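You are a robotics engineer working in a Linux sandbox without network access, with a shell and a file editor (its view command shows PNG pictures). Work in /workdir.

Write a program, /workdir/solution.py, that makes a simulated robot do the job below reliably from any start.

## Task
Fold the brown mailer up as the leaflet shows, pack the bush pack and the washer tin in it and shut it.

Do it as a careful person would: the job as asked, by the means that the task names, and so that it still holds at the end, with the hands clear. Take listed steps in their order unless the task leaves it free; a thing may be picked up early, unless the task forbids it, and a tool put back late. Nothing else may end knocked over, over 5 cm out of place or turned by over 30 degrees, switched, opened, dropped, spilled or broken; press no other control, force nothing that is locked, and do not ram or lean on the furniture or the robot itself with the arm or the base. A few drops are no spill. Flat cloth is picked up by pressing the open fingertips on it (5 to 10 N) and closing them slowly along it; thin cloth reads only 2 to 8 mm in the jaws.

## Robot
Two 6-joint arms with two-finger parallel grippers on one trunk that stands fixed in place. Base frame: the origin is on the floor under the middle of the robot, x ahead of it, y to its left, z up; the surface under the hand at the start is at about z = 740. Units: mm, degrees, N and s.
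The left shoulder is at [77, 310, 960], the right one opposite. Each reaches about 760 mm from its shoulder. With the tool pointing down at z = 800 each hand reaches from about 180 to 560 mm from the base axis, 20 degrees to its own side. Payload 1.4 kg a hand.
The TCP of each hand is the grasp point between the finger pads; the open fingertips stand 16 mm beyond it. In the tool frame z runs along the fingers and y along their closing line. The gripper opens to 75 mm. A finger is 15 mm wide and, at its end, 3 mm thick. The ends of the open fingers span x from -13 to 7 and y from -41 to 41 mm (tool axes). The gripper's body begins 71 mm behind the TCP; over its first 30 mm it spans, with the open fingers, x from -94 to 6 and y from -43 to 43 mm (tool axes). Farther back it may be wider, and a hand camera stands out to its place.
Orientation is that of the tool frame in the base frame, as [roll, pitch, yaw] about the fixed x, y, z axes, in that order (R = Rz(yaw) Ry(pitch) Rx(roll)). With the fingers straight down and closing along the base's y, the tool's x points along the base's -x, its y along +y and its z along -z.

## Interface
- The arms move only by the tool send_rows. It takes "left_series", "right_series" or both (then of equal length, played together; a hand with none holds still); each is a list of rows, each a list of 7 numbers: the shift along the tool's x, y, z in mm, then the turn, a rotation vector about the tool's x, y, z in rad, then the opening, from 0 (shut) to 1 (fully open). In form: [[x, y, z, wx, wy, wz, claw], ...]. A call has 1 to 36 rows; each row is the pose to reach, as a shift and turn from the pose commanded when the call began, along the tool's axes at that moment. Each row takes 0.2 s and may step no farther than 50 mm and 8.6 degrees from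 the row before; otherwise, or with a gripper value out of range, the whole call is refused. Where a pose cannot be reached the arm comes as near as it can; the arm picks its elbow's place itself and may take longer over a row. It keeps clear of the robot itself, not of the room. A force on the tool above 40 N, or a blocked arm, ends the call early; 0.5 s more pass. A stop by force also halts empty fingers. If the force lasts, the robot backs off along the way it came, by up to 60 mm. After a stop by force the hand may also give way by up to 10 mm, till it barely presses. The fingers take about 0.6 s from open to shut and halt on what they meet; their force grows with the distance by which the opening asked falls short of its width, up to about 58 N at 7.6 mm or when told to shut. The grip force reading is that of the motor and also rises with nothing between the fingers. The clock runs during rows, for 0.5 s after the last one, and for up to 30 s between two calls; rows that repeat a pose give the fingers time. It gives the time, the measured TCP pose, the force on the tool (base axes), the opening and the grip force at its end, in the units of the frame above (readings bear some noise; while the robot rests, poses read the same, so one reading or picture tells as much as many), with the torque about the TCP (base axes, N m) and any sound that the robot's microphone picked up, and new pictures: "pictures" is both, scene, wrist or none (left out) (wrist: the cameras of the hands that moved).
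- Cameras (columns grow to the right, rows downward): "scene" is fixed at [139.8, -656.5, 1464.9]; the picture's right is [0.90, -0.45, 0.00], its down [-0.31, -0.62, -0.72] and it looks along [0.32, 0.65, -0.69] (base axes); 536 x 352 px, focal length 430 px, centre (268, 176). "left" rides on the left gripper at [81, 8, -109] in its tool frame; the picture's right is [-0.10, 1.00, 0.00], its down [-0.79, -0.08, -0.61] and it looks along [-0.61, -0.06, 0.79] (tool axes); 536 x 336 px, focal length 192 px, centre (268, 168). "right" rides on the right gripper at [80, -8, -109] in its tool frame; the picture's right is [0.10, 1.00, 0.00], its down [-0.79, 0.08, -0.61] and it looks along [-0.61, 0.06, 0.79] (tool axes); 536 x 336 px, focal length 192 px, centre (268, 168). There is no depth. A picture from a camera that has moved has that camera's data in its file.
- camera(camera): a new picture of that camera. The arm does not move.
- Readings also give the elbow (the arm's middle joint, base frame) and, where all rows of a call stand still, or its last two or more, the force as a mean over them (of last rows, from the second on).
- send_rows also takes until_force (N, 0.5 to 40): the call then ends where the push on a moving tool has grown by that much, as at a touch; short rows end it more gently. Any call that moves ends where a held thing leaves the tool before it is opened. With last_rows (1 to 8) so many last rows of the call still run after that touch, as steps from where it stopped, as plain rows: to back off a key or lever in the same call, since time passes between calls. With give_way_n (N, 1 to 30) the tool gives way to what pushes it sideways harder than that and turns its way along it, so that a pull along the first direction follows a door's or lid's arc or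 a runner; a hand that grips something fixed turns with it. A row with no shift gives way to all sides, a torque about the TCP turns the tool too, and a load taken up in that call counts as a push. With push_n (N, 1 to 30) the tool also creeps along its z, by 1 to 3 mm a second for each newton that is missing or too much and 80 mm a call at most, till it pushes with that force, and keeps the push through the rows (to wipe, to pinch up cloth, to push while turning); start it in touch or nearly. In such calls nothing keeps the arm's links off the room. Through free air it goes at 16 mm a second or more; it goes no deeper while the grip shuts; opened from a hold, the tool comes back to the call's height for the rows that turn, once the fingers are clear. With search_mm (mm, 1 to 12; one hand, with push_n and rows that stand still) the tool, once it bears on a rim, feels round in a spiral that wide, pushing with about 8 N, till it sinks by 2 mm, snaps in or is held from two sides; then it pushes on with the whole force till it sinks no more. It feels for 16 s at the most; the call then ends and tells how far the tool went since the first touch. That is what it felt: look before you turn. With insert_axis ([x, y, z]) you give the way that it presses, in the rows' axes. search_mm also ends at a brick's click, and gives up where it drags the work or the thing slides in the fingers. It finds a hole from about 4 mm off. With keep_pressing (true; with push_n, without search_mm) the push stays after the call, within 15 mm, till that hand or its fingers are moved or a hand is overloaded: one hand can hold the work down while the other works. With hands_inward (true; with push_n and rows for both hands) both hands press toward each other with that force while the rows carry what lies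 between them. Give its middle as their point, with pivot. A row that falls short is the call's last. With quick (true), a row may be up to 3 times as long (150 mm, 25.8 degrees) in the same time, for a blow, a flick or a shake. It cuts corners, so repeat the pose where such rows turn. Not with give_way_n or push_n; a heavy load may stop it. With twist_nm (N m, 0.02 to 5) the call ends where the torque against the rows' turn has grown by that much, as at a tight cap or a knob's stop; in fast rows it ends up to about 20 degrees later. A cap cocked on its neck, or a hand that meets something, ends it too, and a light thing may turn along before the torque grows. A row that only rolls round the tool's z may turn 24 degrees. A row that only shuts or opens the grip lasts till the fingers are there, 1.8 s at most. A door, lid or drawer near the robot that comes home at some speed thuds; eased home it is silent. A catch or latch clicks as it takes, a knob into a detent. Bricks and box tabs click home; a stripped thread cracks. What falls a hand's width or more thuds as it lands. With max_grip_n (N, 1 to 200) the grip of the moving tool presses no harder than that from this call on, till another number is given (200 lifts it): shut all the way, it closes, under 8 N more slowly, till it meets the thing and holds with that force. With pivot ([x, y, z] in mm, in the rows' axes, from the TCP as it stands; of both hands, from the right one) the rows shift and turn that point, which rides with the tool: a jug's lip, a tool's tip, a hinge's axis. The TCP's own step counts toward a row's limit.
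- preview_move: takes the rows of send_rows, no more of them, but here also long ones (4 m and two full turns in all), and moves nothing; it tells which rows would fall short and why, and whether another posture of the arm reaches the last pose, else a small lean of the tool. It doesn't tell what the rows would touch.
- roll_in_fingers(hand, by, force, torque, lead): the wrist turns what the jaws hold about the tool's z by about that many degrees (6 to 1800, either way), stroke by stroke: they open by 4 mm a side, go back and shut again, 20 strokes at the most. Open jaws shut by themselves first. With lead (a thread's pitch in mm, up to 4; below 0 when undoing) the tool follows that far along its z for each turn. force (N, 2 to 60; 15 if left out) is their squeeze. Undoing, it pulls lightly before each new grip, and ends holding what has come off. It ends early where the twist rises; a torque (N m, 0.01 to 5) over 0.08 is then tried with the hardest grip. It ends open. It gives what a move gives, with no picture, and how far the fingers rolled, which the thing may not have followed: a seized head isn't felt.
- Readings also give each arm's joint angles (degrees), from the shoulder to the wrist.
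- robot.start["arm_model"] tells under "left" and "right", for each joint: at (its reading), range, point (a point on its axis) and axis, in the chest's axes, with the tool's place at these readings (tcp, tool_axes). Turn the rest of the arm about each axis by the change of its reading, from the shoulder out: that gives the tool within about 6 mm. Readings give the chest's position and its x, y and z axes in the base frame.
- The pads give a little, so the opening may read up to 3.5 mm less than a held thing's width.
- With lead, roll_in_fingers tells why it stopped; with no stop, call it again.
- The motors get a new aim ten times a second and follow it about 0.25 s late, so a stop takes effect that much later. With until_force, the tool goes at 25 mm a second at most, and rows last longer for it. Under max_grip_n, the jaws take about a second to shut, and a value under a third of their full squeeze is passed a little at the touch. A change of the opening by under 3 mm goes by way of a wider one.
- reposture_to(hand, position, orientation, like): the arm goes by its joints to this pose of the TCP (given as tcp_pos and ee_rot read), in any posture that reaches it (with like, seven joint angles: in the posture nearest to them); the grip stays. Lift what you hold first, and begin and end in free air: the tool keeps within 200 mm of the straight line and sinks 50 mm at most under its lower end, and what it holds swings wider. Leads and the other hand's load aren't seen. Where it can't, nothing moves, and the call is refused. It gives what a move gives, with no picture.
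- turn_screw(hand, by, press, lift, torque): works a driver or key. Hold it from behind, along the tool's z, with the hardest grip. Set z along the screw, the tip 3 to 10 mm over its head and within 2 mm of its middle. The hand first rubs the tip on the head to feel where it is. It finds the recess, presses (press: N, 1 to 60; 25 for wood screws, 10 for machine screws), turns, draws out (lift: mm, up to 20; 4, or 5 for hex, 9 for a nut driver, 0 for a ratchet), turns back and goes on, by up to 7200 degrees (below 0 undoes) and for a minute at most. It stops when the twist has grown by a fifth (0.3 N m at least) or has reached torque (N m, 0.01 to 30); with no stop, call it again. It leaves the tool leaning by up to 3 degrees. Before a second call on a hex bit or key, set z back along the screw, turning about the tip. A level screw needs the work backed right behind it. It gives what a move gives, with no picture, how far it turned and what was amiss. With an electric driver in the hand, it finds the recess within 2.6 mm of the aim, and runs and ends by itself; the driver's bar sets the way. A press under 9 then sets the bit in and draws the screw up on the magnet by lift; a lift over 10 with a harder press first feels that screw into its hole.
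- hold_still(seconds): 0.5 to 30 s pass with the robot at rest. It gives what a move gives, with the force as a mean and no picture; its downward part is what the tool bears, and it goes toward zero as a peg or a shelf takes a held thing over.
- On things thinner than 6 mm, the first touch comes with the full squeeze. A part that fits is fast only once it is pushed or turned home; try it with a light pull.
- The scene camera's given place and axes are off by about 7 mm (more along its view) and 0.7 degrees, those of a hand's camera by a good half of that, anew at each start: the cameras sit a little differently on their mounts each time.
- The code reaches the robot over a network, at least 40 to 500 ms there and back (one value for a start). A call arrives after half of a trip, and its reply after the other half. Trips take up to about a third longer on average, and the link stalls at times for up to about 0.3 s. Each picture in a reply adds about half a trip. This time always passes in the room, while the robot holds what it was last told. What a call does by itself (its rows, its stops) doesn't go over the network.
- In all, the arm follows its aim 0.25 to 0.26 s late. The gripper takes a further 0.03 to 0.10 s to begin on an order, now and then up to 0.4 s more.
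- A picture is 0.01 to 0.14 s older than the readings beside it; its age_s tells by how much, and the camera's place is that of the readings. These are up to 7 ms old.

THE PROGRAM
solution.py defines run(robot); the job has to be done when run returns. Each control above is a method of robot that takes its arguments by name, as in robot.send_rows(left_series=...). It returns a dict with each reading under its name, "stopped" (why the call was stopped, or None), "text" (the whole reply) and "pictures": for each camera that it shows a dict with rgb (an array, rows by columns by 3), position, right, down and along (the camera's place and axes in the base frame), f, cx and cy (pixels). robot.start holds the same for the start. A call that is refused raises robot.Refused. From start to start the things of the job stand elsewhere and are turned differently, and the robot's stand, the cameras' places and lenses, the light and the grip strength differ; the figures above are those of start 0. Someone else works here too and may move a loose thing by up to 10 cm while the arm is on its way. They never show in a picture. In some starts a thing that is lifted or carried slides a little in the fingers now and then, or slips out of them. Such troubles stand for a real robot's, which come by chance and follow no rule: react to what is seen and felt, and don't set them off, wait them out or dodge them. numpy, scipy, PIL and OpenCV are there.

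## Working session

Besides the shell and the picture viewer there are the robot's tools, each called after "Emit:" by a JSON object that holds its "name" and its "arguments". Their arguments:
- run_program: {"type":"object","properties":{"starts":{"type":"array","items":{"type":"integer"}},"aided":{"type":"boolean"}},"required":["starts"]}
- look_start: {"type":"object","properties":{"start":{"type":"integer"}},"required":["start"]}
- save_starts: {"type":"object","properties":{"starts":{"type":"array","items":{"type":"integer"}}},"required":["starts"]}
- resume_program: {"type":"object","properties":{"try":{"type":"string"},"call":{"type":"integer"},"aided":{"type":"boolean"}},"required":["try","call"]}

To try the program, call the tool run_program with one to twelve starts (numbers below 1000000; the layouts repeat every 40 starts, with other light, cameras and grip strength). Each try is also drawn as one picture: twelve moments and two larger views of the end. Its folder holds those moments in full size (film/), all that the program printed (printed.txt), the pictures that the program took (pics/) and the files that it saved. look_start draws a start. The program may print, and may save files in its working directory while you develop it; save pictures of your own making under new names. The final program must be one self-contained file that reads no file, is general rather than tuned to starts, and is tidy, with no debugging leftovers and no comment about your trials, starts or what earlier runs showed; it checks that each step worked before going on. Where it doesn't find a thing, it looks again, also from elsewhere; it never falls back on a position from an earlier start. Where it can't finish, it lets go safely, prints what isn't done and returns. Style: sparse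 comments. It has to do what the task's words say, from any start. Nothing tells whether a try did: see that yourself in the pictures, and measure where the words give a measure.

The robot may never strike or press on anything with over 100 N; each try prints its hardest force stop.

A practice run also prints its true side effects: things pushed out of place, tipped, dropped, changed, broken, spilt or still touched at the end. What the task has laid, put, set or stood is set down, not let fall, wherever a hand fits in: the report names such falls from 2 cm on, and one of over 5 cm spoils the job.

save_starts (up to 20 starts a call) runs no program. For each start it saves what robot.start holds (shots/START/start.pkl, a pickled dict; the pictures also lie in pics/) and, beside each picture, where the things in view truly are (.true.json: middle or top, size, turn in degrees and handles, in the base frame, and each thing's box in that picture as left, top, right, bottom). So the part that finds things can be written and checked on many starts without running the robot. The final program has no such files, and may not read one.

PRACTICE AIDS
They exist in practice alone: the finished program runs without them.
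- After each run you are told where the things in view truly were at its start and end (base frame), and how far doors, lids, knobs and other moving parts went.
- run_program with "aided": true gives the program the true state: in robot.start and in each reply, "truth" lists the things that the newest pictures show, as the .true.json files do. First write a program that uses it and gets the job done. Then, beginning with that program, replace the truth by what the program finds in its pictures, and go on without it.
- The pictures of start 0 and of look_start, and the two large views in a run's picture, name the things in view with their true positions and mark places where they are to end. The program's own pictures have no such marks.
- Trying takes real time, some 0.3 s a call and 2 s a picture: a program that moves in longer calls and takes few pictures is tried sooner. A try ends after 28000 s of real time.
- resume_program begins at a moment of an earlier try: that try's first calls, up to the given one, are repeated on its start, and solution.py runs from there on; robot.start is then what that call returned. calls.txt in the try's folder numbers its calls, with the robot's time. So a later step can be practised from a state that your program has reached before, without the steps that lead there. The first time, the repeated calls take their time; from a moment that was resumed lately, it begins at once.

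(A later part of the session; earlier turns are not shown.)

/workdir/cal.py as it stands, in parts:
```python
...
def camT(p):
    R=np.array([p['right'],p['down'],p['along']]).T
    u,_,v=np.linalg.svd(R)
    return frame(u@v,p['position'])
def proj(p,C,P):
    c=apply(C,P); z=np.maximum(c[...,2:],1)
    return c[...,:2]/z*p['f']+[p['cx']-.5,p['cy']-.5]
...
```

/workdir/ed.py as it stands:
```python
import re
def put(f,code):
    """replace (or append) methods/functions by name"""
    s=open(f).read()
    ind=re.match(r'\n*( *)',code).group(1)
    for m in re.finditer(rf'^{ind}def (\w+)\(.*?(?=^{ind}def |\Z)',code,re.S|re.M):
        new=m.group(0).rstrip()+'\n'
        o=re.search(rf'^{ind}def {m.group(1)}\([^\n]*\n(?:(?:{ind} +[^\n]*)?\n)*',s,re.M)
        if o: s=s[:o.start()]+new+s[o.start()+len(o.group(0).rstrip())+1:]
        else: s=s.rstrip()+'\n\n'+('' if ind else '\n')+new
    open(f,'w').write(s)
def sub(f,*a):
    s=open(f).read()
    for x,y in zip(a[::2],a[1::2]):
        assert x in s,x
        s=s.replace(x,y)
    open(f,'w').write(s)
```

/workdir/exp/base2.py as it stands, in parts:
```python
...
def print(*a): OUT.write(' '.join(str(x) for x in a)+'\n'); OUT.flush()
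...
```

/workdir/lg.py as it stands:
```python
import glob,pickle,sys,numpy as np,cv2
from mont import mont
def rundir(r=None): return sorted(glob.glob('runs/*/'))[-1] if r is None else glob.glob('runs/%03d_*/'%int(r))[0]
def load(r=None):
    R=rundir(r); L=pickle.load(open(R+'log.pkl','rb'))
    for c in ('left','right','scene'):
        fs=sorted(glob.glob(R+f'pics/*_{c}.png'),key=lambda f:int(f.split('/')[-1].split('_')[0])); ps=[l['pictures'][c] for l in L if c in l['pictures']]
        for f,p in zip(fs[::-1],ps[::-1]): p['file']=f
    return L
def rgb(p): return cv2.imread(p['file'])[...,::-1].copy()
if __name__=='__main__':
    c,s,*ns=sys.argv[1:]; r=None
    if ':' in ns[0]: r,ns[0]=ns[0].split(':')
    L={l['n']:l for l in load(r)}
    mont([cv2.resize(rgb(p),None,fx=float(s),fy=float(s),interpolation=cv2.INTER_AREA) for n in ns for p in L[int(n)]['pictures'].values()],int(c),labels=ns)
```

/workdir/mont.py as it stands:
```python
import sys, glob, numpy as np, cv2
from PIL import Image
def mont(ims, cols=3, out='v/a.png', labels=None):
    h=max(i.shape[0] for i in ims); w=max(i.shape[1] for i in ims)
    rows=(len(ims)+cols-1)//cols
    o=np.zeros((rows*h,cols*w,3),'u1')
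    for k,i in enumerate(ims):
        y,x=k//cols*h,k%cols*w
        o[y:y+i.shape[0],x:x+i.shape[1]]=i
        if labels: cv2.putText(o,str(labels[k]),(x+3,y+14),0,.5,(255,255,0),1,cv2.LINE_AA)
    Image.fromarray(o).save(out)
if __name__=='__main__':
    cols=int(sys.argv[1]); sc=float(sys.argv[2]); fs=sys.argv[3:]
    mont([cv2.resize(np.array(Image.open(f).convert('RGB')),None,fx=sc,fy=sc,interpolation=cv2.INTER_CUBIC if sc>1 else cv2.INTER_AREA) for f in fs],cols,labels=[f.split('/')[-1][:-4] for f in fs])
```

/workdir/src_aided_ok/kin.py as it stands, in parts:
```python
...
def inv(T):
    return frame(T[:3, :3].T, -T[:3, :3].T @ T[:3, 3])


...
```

Emit:
{"name": "run_program", "arguments": {"starts": [2,6,9,15,23,28,1,34], "aided": true}}

```text
start 2: the program ran to its end; ended at 16 s after 7 calls; force stops 0; side effects: none; picture: runs/042_start2/film.png
truly, at the start (base frame, mm): brown mailer middle [366.0, 70.0, 741.0], turned -85.0 degrees; bush pack middle [457.0, 306.0, 750.0], turned 161.0 degrees; brown mailer inside top [370.0, 70.0, 743.0], turned -85.0 degrees; washer tin middle [386.0, -215.0, 749.0], turned -164.0 degrees; brown mailer left wall top middle [352.0, 226.0, 741.0], turned to 0.0 degrees (shut 90.0, open 0.0); brown mailer left inner wall middle [349.0, 261.0, 741.0], turned to 0.0 degrees (shut 90.0, open 0.0); brown mailer left outer wall middle [356.0, 191.0, 741.0], turned to -0.0 degrees (shut 90.0, open 0.0); brown mailer right front ear middle [291.0, -46.0, 741.0], turned to -0.0 degrees (shut 90.0, open 0.0); brown mailer right wall top middle [380.0, -86.0, 741.0], turned to 0.0 degrees (shut 90.0, open 0.0); brown mailer right outer wall middle [377.0, -51.0, 741.0], turned to -0.0 degrees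 (shut 90.0, open 0.0); brown mailer right inner wall middle [383.0, -121.0, 741.0], turned to 0.0 degrees (shut 90.0, open 0.0); brown mailer left front ear middle [272.0, 171.0, 741.0], turned to -0.0 degrees (shut 90.0, open 0.0); brown mailer left back ear middle [441.0, 186.0, 741.0], turned to 0.0 degrees (shut 90.0, open 0.0); brown mailer right back ear middle [460.0, -31.0, 741.0], turned to 0.0 degrees (shut 90.0, open 0.0); brown mailer front wall middle [280.0, 62.0, 741.0], turned to 0.0 degrees (shut 90.0, open 0.0); brown mailer back wall middle [452.0, 77.0, 741.0], turned to -0.0 degrees (shut 90.0, open 0.0)
truly, at the end (base frame, mm): brown mailer middle [366.0, 70.0, 741.0], turned -85.0 degrees; bush pack middle [457.0, 306.0, 750.0], turned 161.0 degrees; brown mailer inside top [370.0, 70.0, 743.0], turned -85.0 degrees; washer tin middle [386.0, -215.0, 749.0], turned -164.0 degrees; brown mailer left outer wall middle [356.0, 191.0, 741.0], turned to -0.0 degrees (shut 90.0, open 0.0); brown mailer left wall top middle [352.0, 226.0, 741.0], turned to 0.0 degrees (shut 90.0, open 0.0); brown mailer left front ear middle [272.0, 171.0, 741.0], turned to -0.0 degrees (shut 90.0, open 0.0); brown mailer left inner wall middle [349.0, 261.0, 741.0], turned to 0.0 degrees (shut 90.0, open 0.0); brown mailer right inner wall middle [383.0, -121.0, 741.0], turned to 0.0 degrees (shut 90.0, open 0.0); brown mailer left back ear middle [441.0, 186.0, 741.0], turned to 0.0 degrees (shut 90.0, open 0.0); brown mailer right wall top middle [380.0, -86.0, 741.0], turned to 0.0 degrees (shut 90.0, open 0.0); brown mailer front wall middle [280.0, 62.0, 741.0], turned to 0.0 degrees (shut 90.0, open 0.0); brown mailer right front ear middle [291.0, -46.0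, 741.0], turned to -0.0 degrees (shut 90.0, open 0.0); brown mailer right outer wall middle [377.0, -51.0, 741.0], turned to -0.0 degrees (shut 90.0, open 0.0); brown mailer back wall middle [452.0, 77.0, 741.0], turned to -0.0 degrees (shut 90.0, open 0.0); brown mailer left lid wing middle [528.0, 185.0, 741.0], turned to 0.0 degrees (shut 90.0, open 0.0)
truly, parts that move: brown mailer left wall top turns from 90 (shut) to 0 (open) degrees: 0 at the start, 0 to 0 on the way, 0 at the end; brown mailer left inner wall turns from 90 (shut) to 0 (open) degrees: 0 at the start, 0 to 0 on the way, 0 at the end; brown mailer left outer wall turns from 90 (shut) to 0 (open) degrees: -0 at the start, -0 to -0 on the way, -0 at the end; brown mailer right front ear turns from 90 (shut) to 0 (open) degrees: -0 at the start, -0 to -0 on the way, -0 at the end; brown mailer right wall top turns from 90 (shut) to 0 (open) degrees: 0 at the start, 0 to 0 on the way, 0 at the end; brown mailer right outer wall turns from 90 (shut) to 0 (open) degrees: -0 at the start, -0 to -0 on the way, -0 at the end; brown mailer right inner wall turns from 90 (shut) to 0 (open) degrees: 0 at the start, 0 to 0 on the way, 0 at the end; brown mailer left front ear turns from 90 (shut) to 0 (open) degrees: -0 at the start, -0 to -0 on the way, -0 at the end

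start 6: the program ran to its end; ended at 16 s after 7 calls; force stops 0; side effects: none; picture: runs/042_start6/film.png
truly, at the start (base frame, mm): brown mailer middle [345.0, -165.0, 741.0], turned -9.0 degrees; bush pack middle [417.0, 262.0, 750.0], turned -114.0 degrees; brown mailer inside top [345.0, -161.0, 743.0], turned -9.0 degrees; washer tin middle [368.0, -505.0, 749.0], turned 47.0 degrees; blanking slide middle [341.0, 465.0, 799.0], turned -90.0 degrees; test nipple middle [342.0, 380.0, 766.0], turned -90.0 degrees; blanking slide middle [389.0, 465.0, 799.0], turned -90.0 degrees; test nipple middle [390.0, 380.0, 766.0], turned -90.0 degrees; sealing sleeve middle [273.0, 360.0, 749.0], turned -90.0 degrees; sealing sleeve middle [269.0, 420.0, 749.0], turned -90.0 degrees; nipple holder middle [390.0, 380.0, 750.0], turned -90.0 degrees; blanking slide middle [437.0, 465.0, 799.0], turned -90.0 degrees; test nipple middle [438.0, 380.0, 766.0], turned -90.0 degrees; sealing sleeve middle [273.0, 480.0, 749.0], turned -90.0 degrees; slide holder middle [390.0, 465.0, 755.0], turned -90.0 degrees; brown mailer front wall middle [331.0, -250.0, 741.0], turned to 0.0 degrees (shut 90.0, open 0.0)
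truly, at the end (base frame, mm): brown mailer middle [345.0, -165.0, 741.0], turned -9.0 degrees; bush pack middle [417.0, 262.0, 750.0], turned -114.0 degrees; brown mailer inside top [345.0, -161.0, 743.0], turned -9.0 degrees; washer tin middle [368.0, -505.0, 749.0], turned 47.0 degrees; brown mailer front wall middle [331.0, -250.0, 741.0], turned to 0.0 degrees (shut 90.0, open 0.0); brown mailer left front ear middle [224.0, -231.0, 741.0], turned to -0.0 degrees (shut 90.0, open 0.0); brown mailer left outer wall middle [225.0, -145.0, 741.0], turned to -0.0 degrees (shut 90.0, open 0.0); brown mailer back wall middle [359.0, -79.0, 741.0], turned to -0.0 degrees (shut 90.0, open 0.0); brown mailer tuck flap middle [385.0, 85.0, 741.0], turned to -0.0 degrees (shut 90.0, open 0.0); brown mailer left wall top middle [190.0, -140.0, 741.0], turned to 0.0 degrees (shut 90.0, open 0.0); brown mailer right front ear middle [439.0, -266.0, 741.0], turned to -0.0 degrees (shut 90.0, open 0.0); brown mailer left back ear middle [251.0, -63.0, 741.0], turned to 0.0 degrees (shut 90.0, open 0.0); sealing sleeve middle [273.0, 360.0, 749.0], turned -90.0 degrees; brown mailer right outer wall middle [464.0, -184.0, 741.0], turned to -0.0 degrees (shut 90.0, open 0.0); brown mailer left inner wall middle [155.0, -134.0, 741.0], turned to 0.0 degrees (shut 90.0, open 0.0); brown mailer left lid wing middle [272.0, 21.0, 741.0], turned to 0.0 degrees (shut 90.0, open 0.0)
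truly, parts that move: brown mailer front wall turns from 90 (shut) to 0 (open) degrees: 0 at the start, 0 to 0 on the way, 0 at the end; brown mailer right front ear turns from 90 (shut) to 0 (open) degrees: -0 at the start, -0 to -0 on the way, -0 at the end; brown mailer left front ear turns from 90 (shut) to 0 (open) degrees: -0 at the start, -0 to -0 on the way, -0 at the end; brown mailer left outer wall turns from 90 (shut) to 0 (open) degrees: -0 at the start, -0 to -0 on the way, -0 at the end; brown mailer right outer wall turns from 90 (shut) to 0 (open) degrees: -0 at the start, -0 to -0 on the way, -0 at the end; brown mailer right wall top turns from 90 (shut) to 0 (open) degrees: 0 at the start, 0 to 0 on the way, 0 at the end; brown mailer right inner wall turns from 90 (shut) to 0 (open) degrees: 0 at the start, 0 to 0 on the way, 0 at the end; brown mailer tuck flap turns from 90 (shut) to 0 (open) degrees: -0 at the start, -0 to -0 on the way, -0 at the end

start 9: the program ran to its end; ended at 20 s after 7 calls; force stops 0; side effects: none; picture: runs/042_start9/film.png
truly, at the start (base frame, mm): brown mailer middle [440.0, -103.0, 741.0], turned -8.0 degrees; bush pack middle [332.0, 187.0, 750.0], turned 151.0 degrees; brown mailer inside top [440.0, -99.0, 743.0], turned -8.0 degrees; washer tin middle [656.0, -267.0, 749.0], turned -63.0 degrees; brown mailer left lid wing middle [364.0, 81.0, 741.0], turned to 0.0 degrees (shut 90.0, open 0.0); brown mailer left back ear middle [344.0, -3.0, 741.0], turned to 0.0 degrees (shut 90.0, open 0.0); brown mailer lid middle [464.0, 67.0, 741.0], turned to -0.0 degrees (shut 90.0, open 0.0); brown mailer tuck flap middle [476.0, 147.0, 741.0], turned to -0.0 degrees (shut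 90.0, open 0.0); brown mailer back wall middle [452.0, -17.0, 741.0], turned to -0.0 degrees (shut 90.0, open 0.0); brown mailer left wall top middle [284.0, -80.0, 741.0], turned to -0.0 degrees (shut 90.0, open 0.0); brown mailer left outer wall middle [320.0, -86.0, 741.0], turned to -0.0 degrees (shut 90.0, open 0.0); brown mailer left inner wall middle [250.0, -75.0, 741.0], turned to -0.0 degrees (shut 90.0, open 0.0); brown mailer right lid wing middle [564.0, 52.0, 741.0], turned to 0.0 degrees (shut 90.0, open 0.0); brown mailer left front ear middle [320.0, -172.0, 741.0], turned to -0.0 degrees (shut 90.0, open 0.0); brown mailer right back ear middle [560.0, -34.0, 741.0], turned to 0.0 degrees (shut 90.0, open 0.0); brown mailer front wall middle [427.0, -188.0, 741.0], turned to 0.0 degrees (shut 90.0, open 0.0)
truly, at the end (base frame, mm): brown mailer middle [440.0, -103.0, 741.0], turned -8.0 degrees; bush pack middle [332.0, 187.0, 750.0], turned 151.0 degrees; brown mailer inside top [440.0, -99.0, 743.0], turned -8.0 degrees; washer tin middle [656.0, -267.0, 749.0], turned -63.0 degrees; brown mailer left front ear middle [320.0, -172.0, 741.0], turned to -0.0 degrees (shut 90.0, open 0.0); brown mailer left outer wall middle [320.0, -86.0, 741.0], turned to -0.0 degrees (shut 90.0, open 0.0); brown mailer front wall middle [427.0, -188.0, 741.0], turned to 0.0 degrees (shut 90.0, open 0.0); brown mailer left wall top middle [284.0, -80.0, 741.0], turned to -0.0 degrees (shut 90.0, open 0.0); brown mailer left lid wing middle [364.0, 81.0, 741.0], turned to 0.0 degrees (shut 90.0, open 0.0); brown mailer left inner wall middle [250.0, -75.0, 741.0], turned to -0.0 degrees (shut 90.0, open 0.0); brown mailer tuck flap middle [476.0, 147.0, 741.0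], turned to -0.0 degrees (shut 90.0, open 0.0); brown mailer left back ear middle [344.0, -3.0, 741.0], turned to 0.0 degrees (shut 90.0, open 0.0); brown mailer lid middle [464.0, 67.0, 741.0], turned to -0.0 degrees (shut 90.0, open 0.0); brown mailer right front ear middle [535.0, -203.0, 741.0], turned to -0.0 degrees (shut 90.0, open 0.0); brown mailer back wall middle [452.0, -17.0, 741.0], turned to -0.0 degrees (shut 90.0, open 0.0); brown mailer right outer wall middle [559.0, -120.0, 741.0], turned to -0.0 degrees (shut 90.0, open 0.0)
truly, parts that move: brown mailer left lid wing turns from 90 (shut) to 0 (open) degrees: 0 at the start, 0 to 0 on the way, 0 at the end; brown mailer left back ear turns from 90 (shut) to 0 (open) degrees: 0 at the start, 0 to 0 on the way, 0 at the end; brown mailer lid turns from 90 (shut) to 0 (open) degrees: -0 at the start, -0 to -0 on the way, -0 at the end; brown mailer tuck flap turns from 90 (shut) to 0 (open) degrees: -0 at the start, -0 to -0 on the way, -0 at the end; brown mailer back wall turns from 90 (shut) to 0 (open) degrees: -0 at the start, -0 to -0 on the way, -0 at the end; brown mailer left wall top turns from 90 (shut) to 0 (open) degrees: -0 at the start, -0 to -0 on the way, -0 at the end; brown mailer left outer wall turns from 90 (shut) to 0 (open) degrees: -0 at the start, -0 to -0 on the way, -0 at the end; brown mailer left inner wall turns from 90 (shut) to 0 (open) degrees: -0 at the start, -0 to -0 on the way, -0 at the end

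start 15: the program ran to its end; ended at 15 s after 7 calls; force stops 0; side effects: none; picture: runs/042_start15/film.png
truly, at the start (base frame, mm): brown mailer middle [404.0, -160.0, 741.0], turned -119.0 degrees; bush pack middle [576.0, 223.0, 750.0], turned -73.0 degrees; brown mailer inside top [407.0, -162.0, 743.0], turned -119.0 degrees; washer tin middle [640.0, -422.0, 749.0], turned -32.0 degrees; sealing sleeve middle [419.0, 420.0, 749.0], turned -90.0 degrees; sealing sleeve middle [423.0, 360.0, 749.0], turned -90.0 degrees; blanking slide middle [491.0, 465.0, 799.0], turned -90.0 degrees; sealing sleeve middle [423.0, 480.0, 749.0], turned -90.0 degrees; test nipple middle [492.0, 380.0, 766.0], turned -90.0 degrees; blanking slide middle [539.0, 465.0, 799.0], turned -90.0 degrees; brown mailer right inner wall middle [311.0, -328.0, 741.0], turned to 0.0 degrees (shut 90.0, open 0.0); test nipple middle [540.0, 380.0, 766.0], turned -90.0 degrees; nipple holder middle [540.0, 380.0, 750.0], turned -90.0 degrees; slide holder middle [540.0, 465.0, 755.0], turned -90.0 degrees; brown mailer right wall top middle [328.0, -297.0, 741.0], turned to 0.0 degrees (shut 90.0, open 0.0); blanking slide middle [587.0, 465.0, 799.0], turned -90.0 degrees
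truly, at the end (base frame, mm): brown mailer middle [404.0, -160.0, 741.0], turned -119.0 degrees; bush pack middle [576.0, 223.0, 750.0], turned -73.0 degrees; brown mailer inside top [407.0, -162.0, 743.0], turned -119.0 degrees; washer tin middle [640.0, -422.0, 749.0], turned -32.0 degrees; brown mailer right front ear middle [277.0, -214.0, 741.0], turned to -0.0 degrees (shut 90.0, open 0.0); brown mailer right outer wall middle [345.0, -266.0, 741.0], turned to -0.0 degrees (shut 90.0, open 0.0); brown mailer front wall middle [328.0, -118.0, 741.0], turned to 0.0 degrees (shut 90.0, open 0.0); brown mailer right wall top middle [328.0, -297.0, 741.0], turned to 0.0 degrees (shut 90.0, open 0.0); brown mailer right inner wall middle [311.0, -328.0, 741.0], turned to 0.0 degrees (shut 90.0, open 0.0); brown mailer right back ear middle [426.0, -296.0, 741.0], turned to 0.0 degrees (shut 90.0, open 0.0); brown mailer back wall middle [480.0, -202.0, 741.0], turned to -0.0 degrees (shut 90.0, open 0.0); sealing sleeve middle [423.0, 360.0, 749.0], turned -90.0 degrees; brown mailer left front ear middle [382.0, -24.0, 741.0], turned to -0.0 degrees (shut 90.0, open 0.0); brown mailer left outer wall middle [462.0, -54.0, 741.0], turned to -0.0 degrees (shut 90.0, open 0.0); brown mailer right lid wing middle [505.0, -331.0, 741.0], turned to 0.0 degrees (shut 90.0, open 0.0); test nipple middle [492.0, 380.0, 766.0], turned -90.0 degrees
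truly, parts that move: brown mailer right inner wall turns from 90 (shut) to 0 (open) degrees: 0 at the start, 0 to 0 on the way, 0 at the end; brown mailer right wall top turns from 90 (shut) to 0 (open) degrees: 0 at the start, 0 to 0 on the way, 0 at the end; brown mailer right outer wall turns from 90 (shut) to 0 (open) degrees: -0 at the start, -0 to -0 on the way, -0 at the end; brown mailer right back ear turns from 90 (shut) to 0 (open) degrees: 0 at the start, 0 to 0 on the way, 0 at the end; brown mailer right front ear turns from 90 (shut) to 0 (open) degrees: -0 at the start, -0 to -0 on the way, -0 at the end; brown mailer right lid wing turns from 90 (shut) to 0 (open) degrees: 0 at the start, 0 to 0 on the way, 0 at the end; brown mailer back wall turns from 90 (shut) to 0 (open) degrees: -0 at the start, -0 to -0 on the way, -0 at the end; brown mailer front wall turns from 90 (shut) to 0 (open) degrees: 0 at the start, 0 to 0 on the way, 0 at the end

start 23: the program ran to its end; ended at 16 s after 7 calls; force stops 0; side effects: none; picture: runs/042_start23/film.png
truly, at the start (base frame, mm): brown mailer middle [471.0, 49.0, 741.0], turned -147.0 degrees; bush pack middle [334.0, 475.0, 750.0], turned 52.0 degrees; brown mailer inside top [474.0, 46.0, 743.0], turned -147.0 degrees; washer tin middle [502.0, -260.0, 749.0], turned -100.0 degrees; brown mailer right front ear middle [334.0, 61.0, 741.0], turned to -0.0 degrees (shut 90.0, open 0.0); brown mailer front wall middle [424.0, 121.0, 741.0], turned to 0.0 degrees (shut 90.0, open 0.0); brown mailer right outer wall middle [370.0, -17.0, 741.0], turned to -0.0 degrees (shut 90.0, open 0.0); brown mailer right wall top middle [340.0, -37.0, 741.0], turned to 0.0 degrees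 (shut 90.0, open 0.0); brown mailer right inner wall middle [311.0, -56.0, 741.0], turned to 0.0 degrees (shut 90.0, open 0.0); brown mailer left front ear middle [516.0, 180.0, 741.0], turned to -0.0 degrees (shut 90.0, open 0.0); brown mailer right back ear middle [427.0, -81.0, 741.0], turned to 0.0 degrees (shut 90.0, open 0.0); brown mailer left outer wall middle [573.0, 116.0, 741.0], turned to -0.0 degrees (shut 90.0, open 0.0); brown mailer back wall middle [519.0, -23.0, 741.0], turned to -0.0 degrees (shut 90.0, open 0.0); brown mailer left wall top middle [603.0, 135.0, 741.0], turned to 0.0 degrees (shut 90.0, open 0.0); brown mailer left back ear middle [609.0, 38.0, 741.0], turned to 0.0 degrees (shut 90.0, open 0.0); brown mailer left inner wall middle [632.0, 155.0, 741.0], turned to 0.0 degrees (shut 90.0, open 0.0)
truly, at the end (base frame, mm): brown mailer middle [471.0, 49.0, 741.0], turned -147.0 degrees; bush pack middle [334.0, 475.0, 750.0], turned 52.0 degrees; brown mailer inside top [474.0, 46.0, 743.0], turned -147.0 degrees; washer tin middle [502.0, -260.0, 749.0], turned -100.0 degrees; brown mailer front wall middle [424.0, 121.0, 741.0], turned to 0.0 degrees (shut 90.0, open 0.0); brown mailer right front ear middle [334.0, 61.0, 741.0], turned to -0.0 degrees (shut 90.0, open 0.0); brown mailer right inner wall middle [311.0, -56.0, 741.0], turned to 0.0 degrees (shut 90.0, open 0.0); brown mailer right back ear middle [427.0, -81.0, 741.0], turned to 0.0 degrees (shut 90.0, open 0.0); brown mailer right wall top middle [340.0, -37.0, 741.0], turned to 0.0 degrees (shut 90.0, open 0.0); brown mailer right lid wing middle [481.0, -149.0, 741.0], turned to 0.0 degrees (shut 90.0, open 0.0); brown mailer right outer wall middle [370.0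, -17.0, 741.0], turned to -0.0 degrees (shut 90.0, open 0.0); brown mailer left front ear middle [516.0, 180.0, 741.0], turned to -0.0 degrees (shut 90.0, open 0.0); brown mailer back wall middle [519.0, -23.0, 741.0], turned to -0.0 degrees (shut 90.0, open 0.0); brown mailer left outer wall middle [573.0, 116.0, 741.0], turned to -0.0 degrees (shut 90.0, open 0.0); brown mailer lid middle [565.0, -94.0, 741.0], turned to -0.0 degrees (shut 90.0, open 0.0); brown mailer left wall top middle [603.0, 135.0, 741.0], turned to 0.0 degrees (shut 90.0, open 0.0)
truly, parts that move: brown mailer right front ear turns from 90 (shut) to 0 (open) degrees: -0 at the start, -0 to -0 on the way, -0 at the end; brown mailer front wall turns from 90 (shut) to 0 (open) degrees: 0 at the start, 0 to 0 on the way, 0 at the end; brown mailer right outer wall turns from 90 (shut) to 0 (open) degrees: -0 at the start, -0 to -0 on the way, -0 at the end; brown mailer right wall top turns from 90 (shut) to 0 (open) degrees: 0 at the start, 0 to 0 on the way, 0 at the end; brown mailer right inner wall turns from 90 (shut) to 0 (open) degrees: 0 at the start, 0 to 0 on the way, 0 at the end; brown mailer left front ear turns from 90 (shut) to 0 (open) degrees: -0 at the start, -0 to -0 on the way, -0 at the end; brown mailer right back ear turns from 90 (shut) to 0 (open) degrees: 0 at the start, 0 to 0 on the way, 0 at the end; brown mailer left outer wall turns from 90 (shut) to 0 (open) degrees: -0 at the start, -0 to -0 on the way, -0 at the end

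start 28: the program ran to its end; ended at 16 s after 7 calls; force stops 0; side effects: none; picture: runs/042_start28/film.png
truly, at the start (base frame, mm): brown mailer middle [506.0, -272.0, 741.0], turned 146.0 degrees; bush pack middle [582.0, 97.0, 750.0], turned 75.0 degrees; brown mailer inside top [504.0, -275.0, 743.0], turned 146.0 degrees; washer tin middle [596.0, -527.0, 749.0], turned 149.0 degrees; sealing sleeve middle [423.0, 360.0, 749.0], turned -90.0 degrees; sealing sleeve middle [419.0, 420.0, 749.0], turned -90.0 degrees; blanking slide middle [491.0, 465.0, 799.0], turned -90.0 degrees; sealing sleeve middle [423.0, 480.0, 749.0], turned -90.0 degrees; test nipple middle [492.0, 380.0, 766.0], turned -90.0 degrees; blanking slide middle [539.0, 465.0, 799.0], turned -90.0 degrees; test nipple middle [540.0, 380.0, 766.0], turned -90.0 degrees; nipple holder middle [540.0, 380.0, 750.0], turned -90.0 degrees; brown mailer tuck flap middle [366.0, -482.0, 741.0], turned to -0.0 degrees (shut 90.0, open 0.0); slide holder middle [540.0, 465.0, 755.0], turned -90.0 degrees; brown mailer right lid wing middle [327.0, -359.0, 741.0], turned to 0.0 degrees (shut 90.0, open 0.0); blanking slide middle [587.0, 465.0, 799.0], turned -90.0 degrees
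truly, at the end (base frame, mm): brown mailer middle [506.0, -272.0, 741.0], turned 146.0 degrees; bush pack middle [582.0, 97.0, 750.0], turned 75.0 degrees; brown mailer inside top [504.0, -275.0, 743.0], turned 146.0 degrees; washer tin middle [596.0, -527.0, 749.0], turned 149.0 degrees; brown mailer right inner wall middle [346.0, -166.0, 741.0], turned to 0.0 degrees (shut 90.0, open 0.0); brown mailer right wall top middle [375.0, -185.0, 741.0], turned to 0.0 degrees (shut 90.0, open 0.0); brown mailer right outer wall middle [405.0, -205.0, 741.0], turned to -0.0 degrees (shut 90.0, open 0.0); brown mailer right back ear middle [368.0, -283.0, 741.0], turned to 0.0 degrees (shut 90.0, open 0.0); brown mailer right front ear middle [463.0, -141.0, 741.0], turned to -0.0 degrees (shut 90.0, open 0.0); brown mailer right lid wing middle [327.0, -359.0, 741.0], turned to 0.0 degrees (shut 90.0, open 0.0); sealing sleeve middle [423.0, 360.0, 749.0], turned -90.0 degrees; brown mailer back wall middle [458.0, -344.0, 741.0], turned to -0.0 degrees (shut 90.0, open 0.0); test nipple middle [492.0, 380.0, 766.0], turned -90.0 degrees; sealing sleeve middle [419.0, 420.0, 749.0], turned -90.0 degrees; brown mailer lid middle [411.0, -415.0, 741.0], turned to -0.0 degrees (shut 90.0, open 0.0); brown mailer front wall middle [554.0, -200.0, 741.0], turned to 0.0 degrees (shut 90.0, open 0.0)
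truly, parts that move: brown mailer tuck flap turns from 90 (shut) to 0 (open) degrees: -0 at the start, -0 to -0 on the way, -0 at the end; brown mailer right lid wing turns from 90 (shut) to 0 (open) degrees: 0 at the start, 0 to 0 on the way, 0 at the end; brown mailer right back ear turns from 90 (shut) to 0 (open) degrees: 0 at the start, 0 to 0 on the way, 0 at the end; brown mailer right outer wall turns from 90 (shut) to 0 (open) degrees: -0 at the start, -0 to -0 on the way, -0 at the end; brown mailer right wall top turns from 90 (shut) to 0 (open) degrees: 0 at the start, 0 to 0 on the way, 0 at the end; brown mailer back wall turns from 90 (shut) to 0 (open) degrees: -0 at the start, -0 to -0 on the way, -0 at the end; brown mailer lid turns from 90 (shut) to 0 (open) degrees: -0 at the start, -0 to -0 on the way, -0 at the end; brown mailer right inner wall turns from 90 (shut) to 0 (open) degrees: 0 at the start, 0 to 0 on the way, 0 at the end

start 1: the program ran to its end; ended at 16 s after 7 calls; force stops 0; side effects: none; picture: runs/042_start1/film.png
truly, at the start (base frame, mm): brown mailer middle [284.0, -111.0, 741.0], turned -134.0 degrees; bush pack middle [222.0, 126.0, 750.0], turned -102.0 degrees; brown mailer inside top [287.0, -113.0, 743.0], turned -134.0 degrees; washer tin middle [271.0, -397.0, 749.0], turned -153.0 degrees; brown mailer left front ear middle [299.0, 27.0, 741.0], turned to -0.0 degrees (shut 90.0, open 0.0); brown mailer right lid wing middle [337.0, -303.0, 741.0], turned to 0.0 degrees (shut 90.0, open 0.0); brown mailer right back ear middle [270.0, -248.0, 741.0], turned to 0.0 degrees (shut 90.0, open 0.0); brown mailer front wall middle [222.0, -51.0, 741.0], turned to 0.0 degrees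 (shut 90.0, open 0.0); brown mailer left outer wall middle [368.0, -24.0, 741.0], turned to -0.0 degrees (shut 90.0, open 0.0); brown mailer left wall top middle [393.0, 2.0, 741.0], turned to 0.0 degrees (shut 90.0, open 0.0); brown mailer right wall top middle [175.0, -223.0, 741.0], turned to 0.0 degrees (shut 90.0, open 0.0); brown mailer left inner wall middle [418.0, 27.0, 741.0], turned to 0.0 degrees (shut 90.0, open 0.0); brown mailer right inner wall middle [151.0, -249.0, 741.0], turned to 0.0 degrees (shut 90.0, open 0.0); brown mailer right outer wall middle [200.0, -198.0, 741.0], turned to -0.0 degrees (shut 90.0, open 0.0); brown mailer lid middle [407.0, -230.0, 741.0], turned to -0.0 degrees (shut 90.0, open 0.0); brown mailer back wall middle [347.0, -171.0, 741.0], turned to -0.0 degrees (shut 90.0, open 0.0)
truly, at the end (base frame, mm): brown mailer middle [284.0, -111.0, 741.0], turned -134.0 degrees; bush pack middle [222.0, 126.0, 750.0], turned -102.0 degrees; brown mailer inside top [287.0, -113.0, 743.0], turned -134.0 degrees; washer tin middle [271.0, -397.0, 749.0], turned -153.0 degrees; brown mailer back wall middle [347.0, -171.0, 741.0], turned to -0.0 degrees (shut 90.0, open 0.0); brown mailer right back ear middle [270.0, -248.0, 741.0], turned to 0.0 degrees (shut 90.0, open 0.0); brown mailer lid middle [407.0, -230.0, 741.0], turned to -0.0 degrees (shut 90.0, open 0.0); brown mailer right lid wing middle [337.0, -303.0, 741.0], turned to 0.0 degrees (shut 90.0, open 0.0); brown mailer right outer wall middle [200.0, -198.0, 741.0], turned to -0.0 degrees (shut 90.0, open 0.0); brown mailer right wall top middle [175.0, -223.0, 741.0], turned to 0.0 degrees (shut 90.0, open 0.0); brown mailer left back ear middle [421.0, -92.0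, 741.0], turned to 0.0 degrees (shut 90.0, open 0.0); sealing sleeve middle [273.0, 360.0, 749.0], turned -90.0 degrees; brown mailer left lid wing middle [478.0, -157.0, 741.0], turned to 0.0 degrees (shut 90.0, open 0.0); brown mailer left front ear middle [299.0, 27.0, 741.0], turned to -0.0 degrees (shut 90.0, open 0.0); brown mailer right inner wall middle [151.0, -249.0, 741.0], turned to 0.0 degrees (shut 90.0, open 0.0); brown mailer front wall middle [222.0, -51.0, 741.0], turned to 0.0 degrees (shut 90.0, open 0.0)
truly, parts that move: brown mailer left front ear turns from 90 (shut) to 0 (open) degrees: -0 at the start, -0 to -0 on the way, -0 at the end; brown mailer right lid wing turns from 90 (shut) to 0 (open) degrees: 0 at the start, 0 to 0 on the way, 0 at the end; brown mailer right back ear turns from 90 (shut) to 0 (open) degrees: 0 at the start, 0 to 0 on the way, 0 at the end; brown mailer front wall turns from 90 (shut) to 0 (open) degrees: 0 at the start, 0 to 0 on the way, 0 at the end; brown mailer left outer wall turns from 90 (shut) to 0 (open) degrees: -0 at the start, -0 to -0 on the way, -0 at the end; brown mailer left wall top turns from 90 (shut) to 0 (open) degrees: 0 at the start, 0 to 0 on the way, 0 at the end; brown mailer right wall top turns from 90 (shut) to 0 (open) degrees: 0 at the start, 0 to 0 on the way, 0 at the end; brown mailer left inner wall turns from 90 (shut) to 0 (open) degrees: 0 at the start, 0 to 0 on the way, 0 at the end

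start 34: the program ran to its end; ended at 16 s after 7 calls; force stops 0; side effects: none; picture: runs/042_start34/film.png
truly, at the start (base frame, mm): brown mailer middle [500.0, -83.0, 741.0], turned -125.0 degrees; bush pack middle [564.0, 276.0, 750.0], turned -171.0 degrees; brown mailer inside top [503.0, -85.0, 743.0], turned -125.0 degrees; washer tin middle [495.0, -358.0, 749.0], turned 36.0 degrees; sealing sleeve middle [473.0, 480.0, 749.0], turned -90.0 degrees; sealing sleeve middle [469.0, 420.0, 749.0], turned -90.0 degrees; blanking slide middle [541.0, 465.0, 799.0], turned -90.0 degrees; sealing sleeve middle [473.0, 360.0, 749.0], turned -90.0 degrees; blanking slide middle [589.0, 465.0, 799.0], turned -90.0 degrees; test nipple middle [542.0, 380.0, 766.0], turned -90.0 degrees; slide holder middle [590.0, 465.0, 755.0], turned -90.0 degrees; clamp bar middle [430.0, 710.0, 746.0], turned -90.0 degrees; test nipple middle [590.0, 380.0, 766.0], turned -90.0 degrees; blanking slide middle [637.0, 465.0, 799.0], turned -90.0 degrees; nipple holder middle [590.0, 380.0, 750.0], turned -90.0 degrees; test nipple middle [638.0, 380.0, 766.0], turned -90.0 degrees
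truly, at the end (base frame, mm): brown mailer middle [500.0, -83.0, 741.0], turned -125.0 degrees; bush pack middle [564.0, 276.0, 750.0], turned -171.0 degrees; brown mailer inside top [503.0, -85.0, 743.0], turned -125.0 degrees; washer tin middle [495.0, -358.0, 749.0], turned 36.0 degrees; brown mailer right inner wall middle [389.0, -240.0, 741.0], turned to 0.0 degrees (shut 90.0, open 0.0); brown mailer right front ear middle [367.0, -123.0, 741.0], turned to -0.0 degrees (shut 90.0, open 0.0); brown mailer right wall top middle [409.0, -211.0, 741.0], turned to 0.0 degrees (shut 90.0, open 0.0); brown mailer right outer wall middle [430.0, -182.0, 741.0], turned to -0.0 degrees (shut 90.0, open 0.0); brown mailer right back ear middle [507.0, -221.0, 741.0], turned to 0.0 degrees (shut 90.0, open 0.0); brown mailer front wall middle [429.0, -33.0, 741.0], turned to 0.0 degrees (shut 90.0, open 0.0); sealing sleeve middle [473.0, 360.0, 749.0], turned -90.0 degrees; brown mailer left front ear middle [492.0, 55.0, 741.0], turned to -0.0 degrees (shut 90.0, open 0.0); brown mailer back wall middle [571.0, -132.0, 741.0], turned to -0.0 degrees (shut 90.0, open 0.0); sealing sleeve middle [469.0, 420.0, 749.0], turned -90.0 degrees; brown mailer right lid wing middle [582.0, -264.0, 741.0], turned to 0.0 degrees (shut 90.0, open 0.0); test nipple middle [542.0, 380.0, 766.0], turned -90.0 degrees
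truly, parts that move: brown mailer left front ear turns from 90 (shut) to 0 (open) degrees: -0 at the start, -0 to -0 on the way, -0 at the end; brown mailer right inner wall turns from 90 (shut) to 0 (open) degrees: 0 at the start, 0 to 0 on the way, 0 at the end; brown mailer right wall top turns from 90 (shut) to 0 (open) degrees: 0 at the start, 0 to 0 on the way, 0 at the end; brown mailer right outer wall turns from 90 (shut) to 0 (open) degrees: -0 at the start, -0 to -0 on the way, -0 at the end; brown mailer right front ear turns from 90 (shut) to 0 (open) degrees: -0 at the start, -0 to -0 on the way, -0 at the end; brown mailer right back ear turns from 90 (shut) to 0 (open) degrees: 0 at the start, 0 to 0 on the way, 0 at the end; brown mailer right lid wing turns from 90 (shut) to 0 (open) degrees: 0 at the start, 0 to 0 on the way, 0 at the end; brown mailer front wall turns from 90 (shut) to 0 (open) degrees: 0 at the start, 0 to 0 on the way, 0 at the end
```

```bash
cd /workdir && cat > t.py <<'E'
from lg import *
ims=[]
for r in (42,43,45,46):
    L=load(r)
    for l,h in zip(L[3:],('right','left','right','left','right')): ims.append(cv2.resize(rgb(l['pictures'][h]),None,fx=.56,fy=.56,interpolation=cv2.INTER_AREA))
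mont(ims,5)
E
python3 t.py
```

```text
Traceback (most recent call last):
  File "/workdir/t.py", line 4, in <module>
    L=load(r)
  File "/workdir/lg.py", line 5, in load
    R=rundir(r); L=pickle.load(open(R+'log.pkl','rb'))
  File "/workdir/lg.py", line 3, in rundir
    def rundir(r=None): return sorted(glob.glob('runs/*/'))[-1] if r is None else glob.glob('runs/%03d_*/'%int(r))[0]
                                                                                  ~~~~~~~~~~~~~~~~~~~~~~~~~~~~~~~~^^^
IndexError: list index out of range
```

View /workdir/v/a.png

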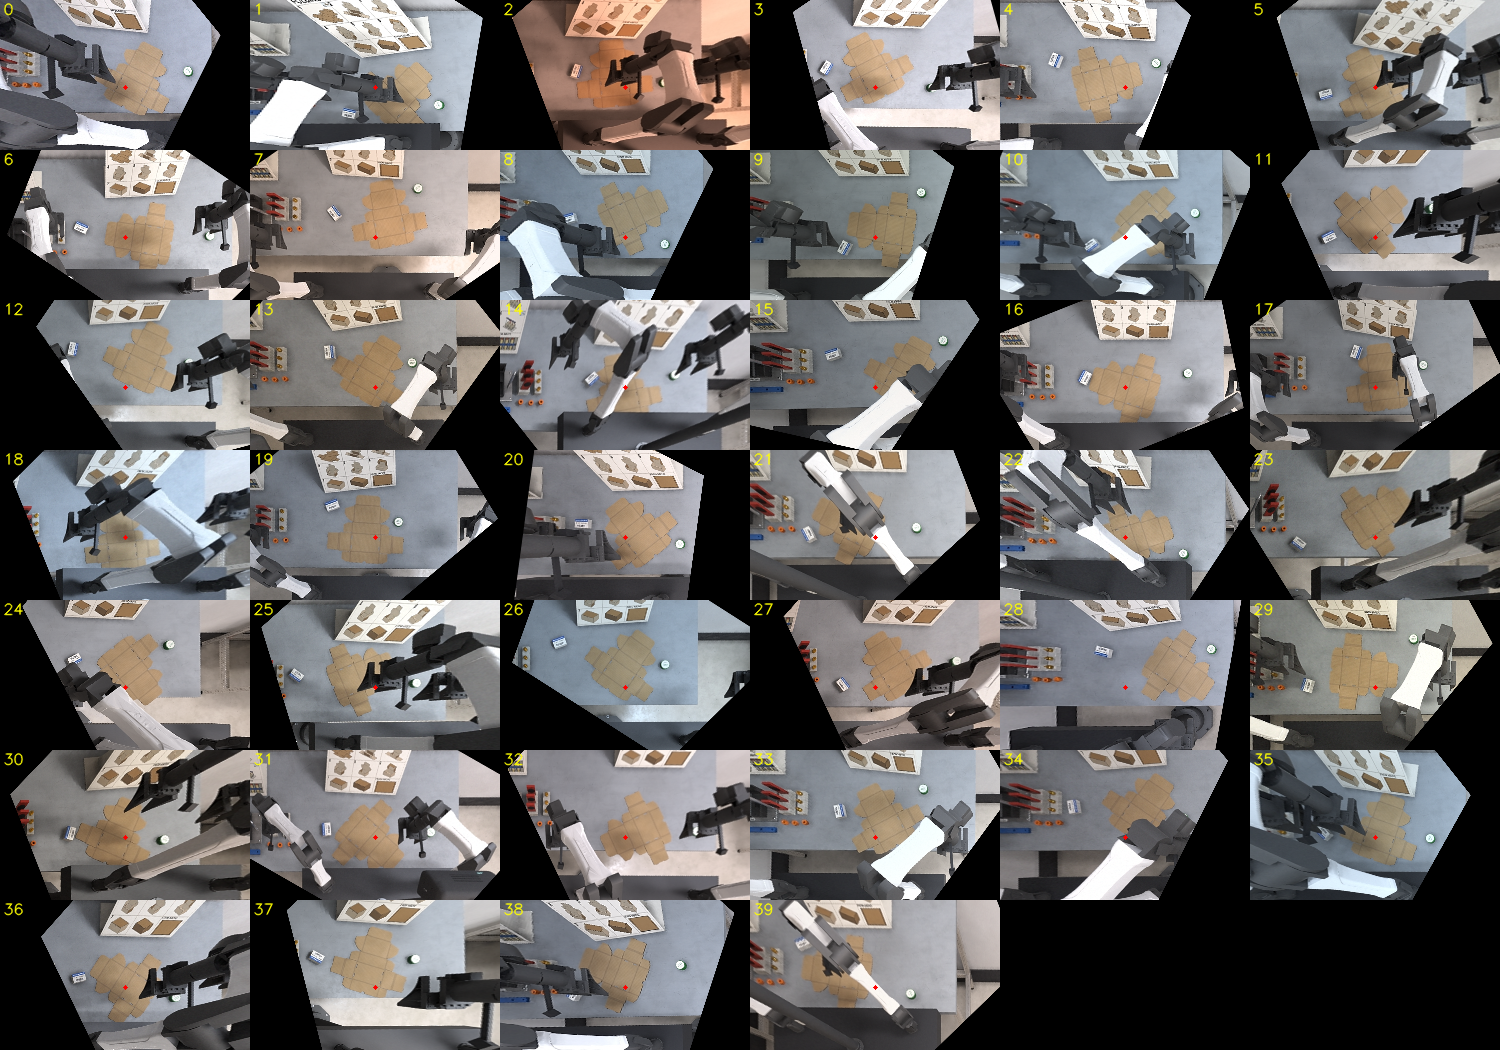

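```bash
cd /workdir && python3 - <<'E'
from ed import *
sub('lg.py',"def rundir(r=None): return sorted(glob.glob('runs/*/'))[-1] if r is None else glob.glob('runs/%03d_*/'%int(r))[0]",
"""def rundir(r=None):
    if r is None: return sorted(glob.glob('runs/*/'))[-1]
    a,_,b=str(r).partition('s'); return glob.glob('runs/%03d_start%s/'%(int(a),b or '*'))[0]""")
E
sed -i "s/(42,43,45,46)/('42s2','42s6','42s23','42s28')/" t.py; python3 t.py
```

```text
(no output)
```

View /workdir/v/a.png

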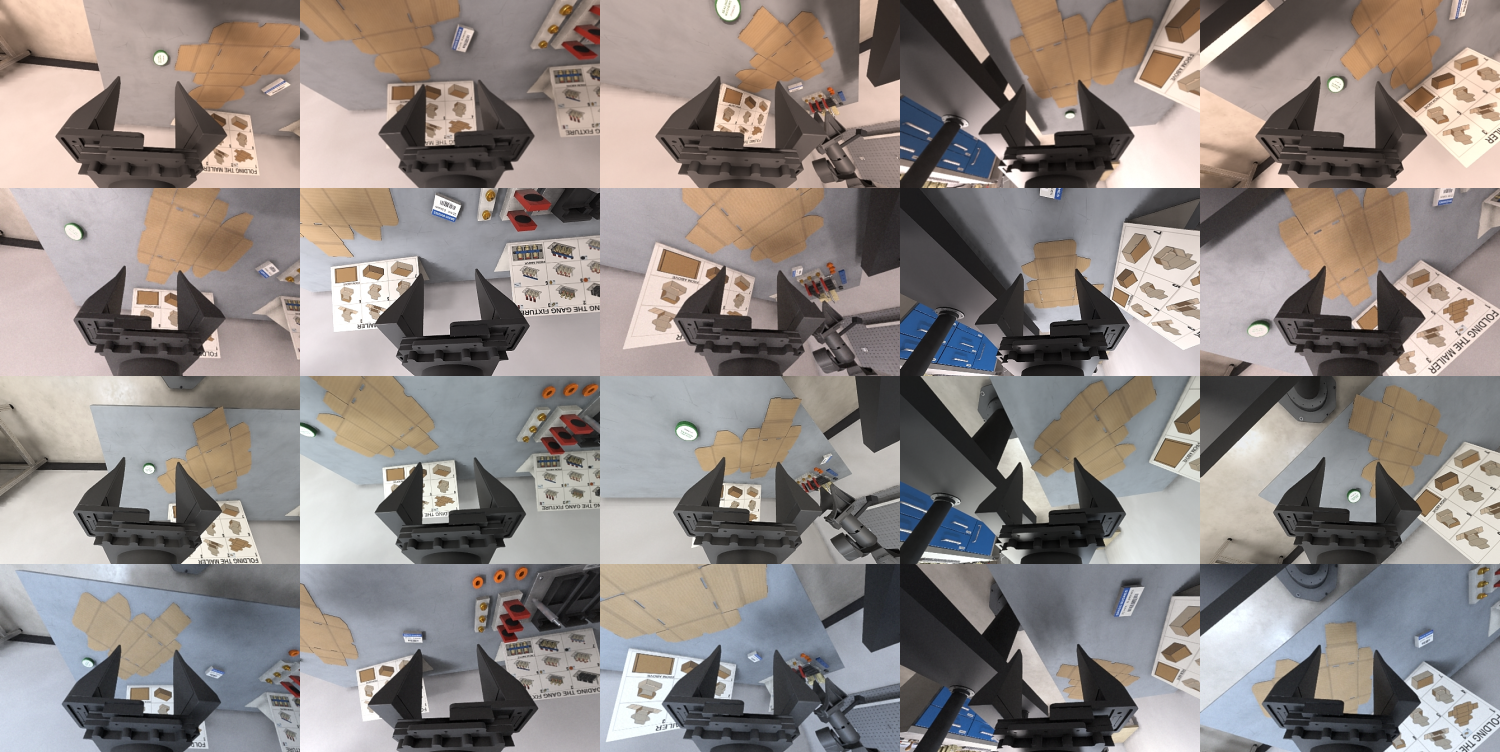

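```bash
cd /workdir && cat > t.py <<'E'
from lg import *
from cal import camT,proj,inv,frame,rot,Z,apply
np.set_printoptions(precision=2,suppress=True,linewidth=200)
for s in (2,6,9,15,23,28,1,34):
    L=load(f'42s{s}')
    for h in ('left','right'):
        o=[]
        for l in L[3:]:
            p=l['pictures'][h]; im=cv2.GaussianBlur(rgb(p).astype('f4'),(0,0),.7); lg_=np.log(im+8)
            x,y=np.meshgrid(np.arange(330,560,5),np.arange(-350,350,5)); uv=proj(p,inv(camT(p)),np.c_[x.ravel(),y.ravel(),x.ravel()*0+740]).round().astype(int)
            uv=uv[(uv>=0).all(1)&(uv<[536,140]).all(1)]; c=lg_[uv[:,1],uv[:,0]]; t=c[:,0]-c[:,2]; g=c[:,1]-(c[:,0]+c[:,2])/2
            a=np.percentile(t,15); T=t<a+.25; C=t>a+.5
            o.append([np.median(t[T]),t[T].std(),np.median(t[C])-np.median(t[T]) if C.any() else np.nan,np.median(g[T]),np.median(g[C])-np.median(g[T]) if C.any() else np.nan,np.exp(np.median(c[T]))])
        o=np.array(o); print(s,h[0],o[:,0],o[:,1].mean().round(2),o[:,2],np.nanmean(o[:,3:5],0),o[:,5].round())
E
python3 t.py
```

```text
2 l [0.07 0.07 0.08 0.55 0.07] 0.08 [0.5 0.5 nan nan 0.5] [-0.02  0.05] [157. 161. 148. 134. 178.]
2 r [0.13 0.14 0.13 0.14 0.14] 0.04 [0.5  0.5  0.5  0.5  0.51] [-0.03  0.05] [173. 169. 172. 157. 144.]
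6 l [-0.04 -0.04 -0.04 -0.04 -0.04] 0.08 [ nan 0.5  0.5  0.5  0.53] [-0.02  0.05] [167. 169. 143. 151. 181.]
6 r [0.03 0.02 0.03 0.03 0.03] 0.05 [0.5 0.5 0.5 0.5 0.5] [-0.03  0.05] [143. 160. 157. 170. 150.]
9 l [-0.08 -0.08 -0.08 -0.07 -0.08] 0.06 [0.5  0.5  0.5  0.51 0.51] [0.   0.05] [133. 127. 128. 122. 158.]
9 r [-0.08 -0.08 -0.08  0.39 -0.08] 0.07 [0.5 0.5 0.5 nan 0.5] [0.02 0.05] [135. 117. 156. 130. 116.]
15 l [-0.12 -0.12 -0.13 -0.13 -0.12] 0.03 [0.62  nan 0.5   nan  nan] [ 0.01 -0.01] [163. 166. 134. 143. 158.]
15 r [-0.07 -0.07 -0.07  0.36 -0.08] 0.05 [nan nan nan nan 0.5] [0.01 0.05] [160. 171. 177. 162. 138.]
23 l [-0.09 -0.09 -0.09 -0.09 -0.09] 0.03 [0.5  0.5  0.5  0.5  0.53] [0.01 0.05] [165. 165. 159. 139. 160.]
23 r [-0.05 -0.05 -0.05 -0.05 -0.05] 0.03 [0.5  0.5  0.52 0.5  0.5 ] [0.   0.05] [173. 151. 173. 169. 136.]
28 l [-0.09 -0.09 -0.1  -0.09 -0.09] 0.02 [1.07 1.52  nan  nan  nan] [-0.02  0.02] [147. 149. 143. 133. 146.]
28 r [-0.2 -0.2 -0.2 -0.2 -0.2] 0.02 [ nan  nan  nan  nan 0.49] [-0.01  0.04] [127. 136. 143. 172. 142.]
1 l [-0.18 -0.18 -0.18 -0.18 -0.17] 0.03 [0.5 0.5 0.5 nan nan] [0.01 0.04] [150. 161. 165. 156. 189.]
1 r [-0.08 -0.08 -0.08 -0.07 -0.08] 0.03 [0.5 0.5 0.5 nan 0.5] [0.01 0.04] [142. 142. 149. 162. 142.]
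34 l [-0.11 -0.11 -0.11 -0.11 -0.11] 0.03 [ nan 0.5  0.5  0.54 0.51] [-0.    0.05] [148. 152. 146. 140. 148.]
34 r [-0.13 -0.13 -0.13  0.31 -0.13] 0.05 [nan 0.5 nan nan nan] [-0.03  0.04] [153. 153. 156. 188. 146.]
```

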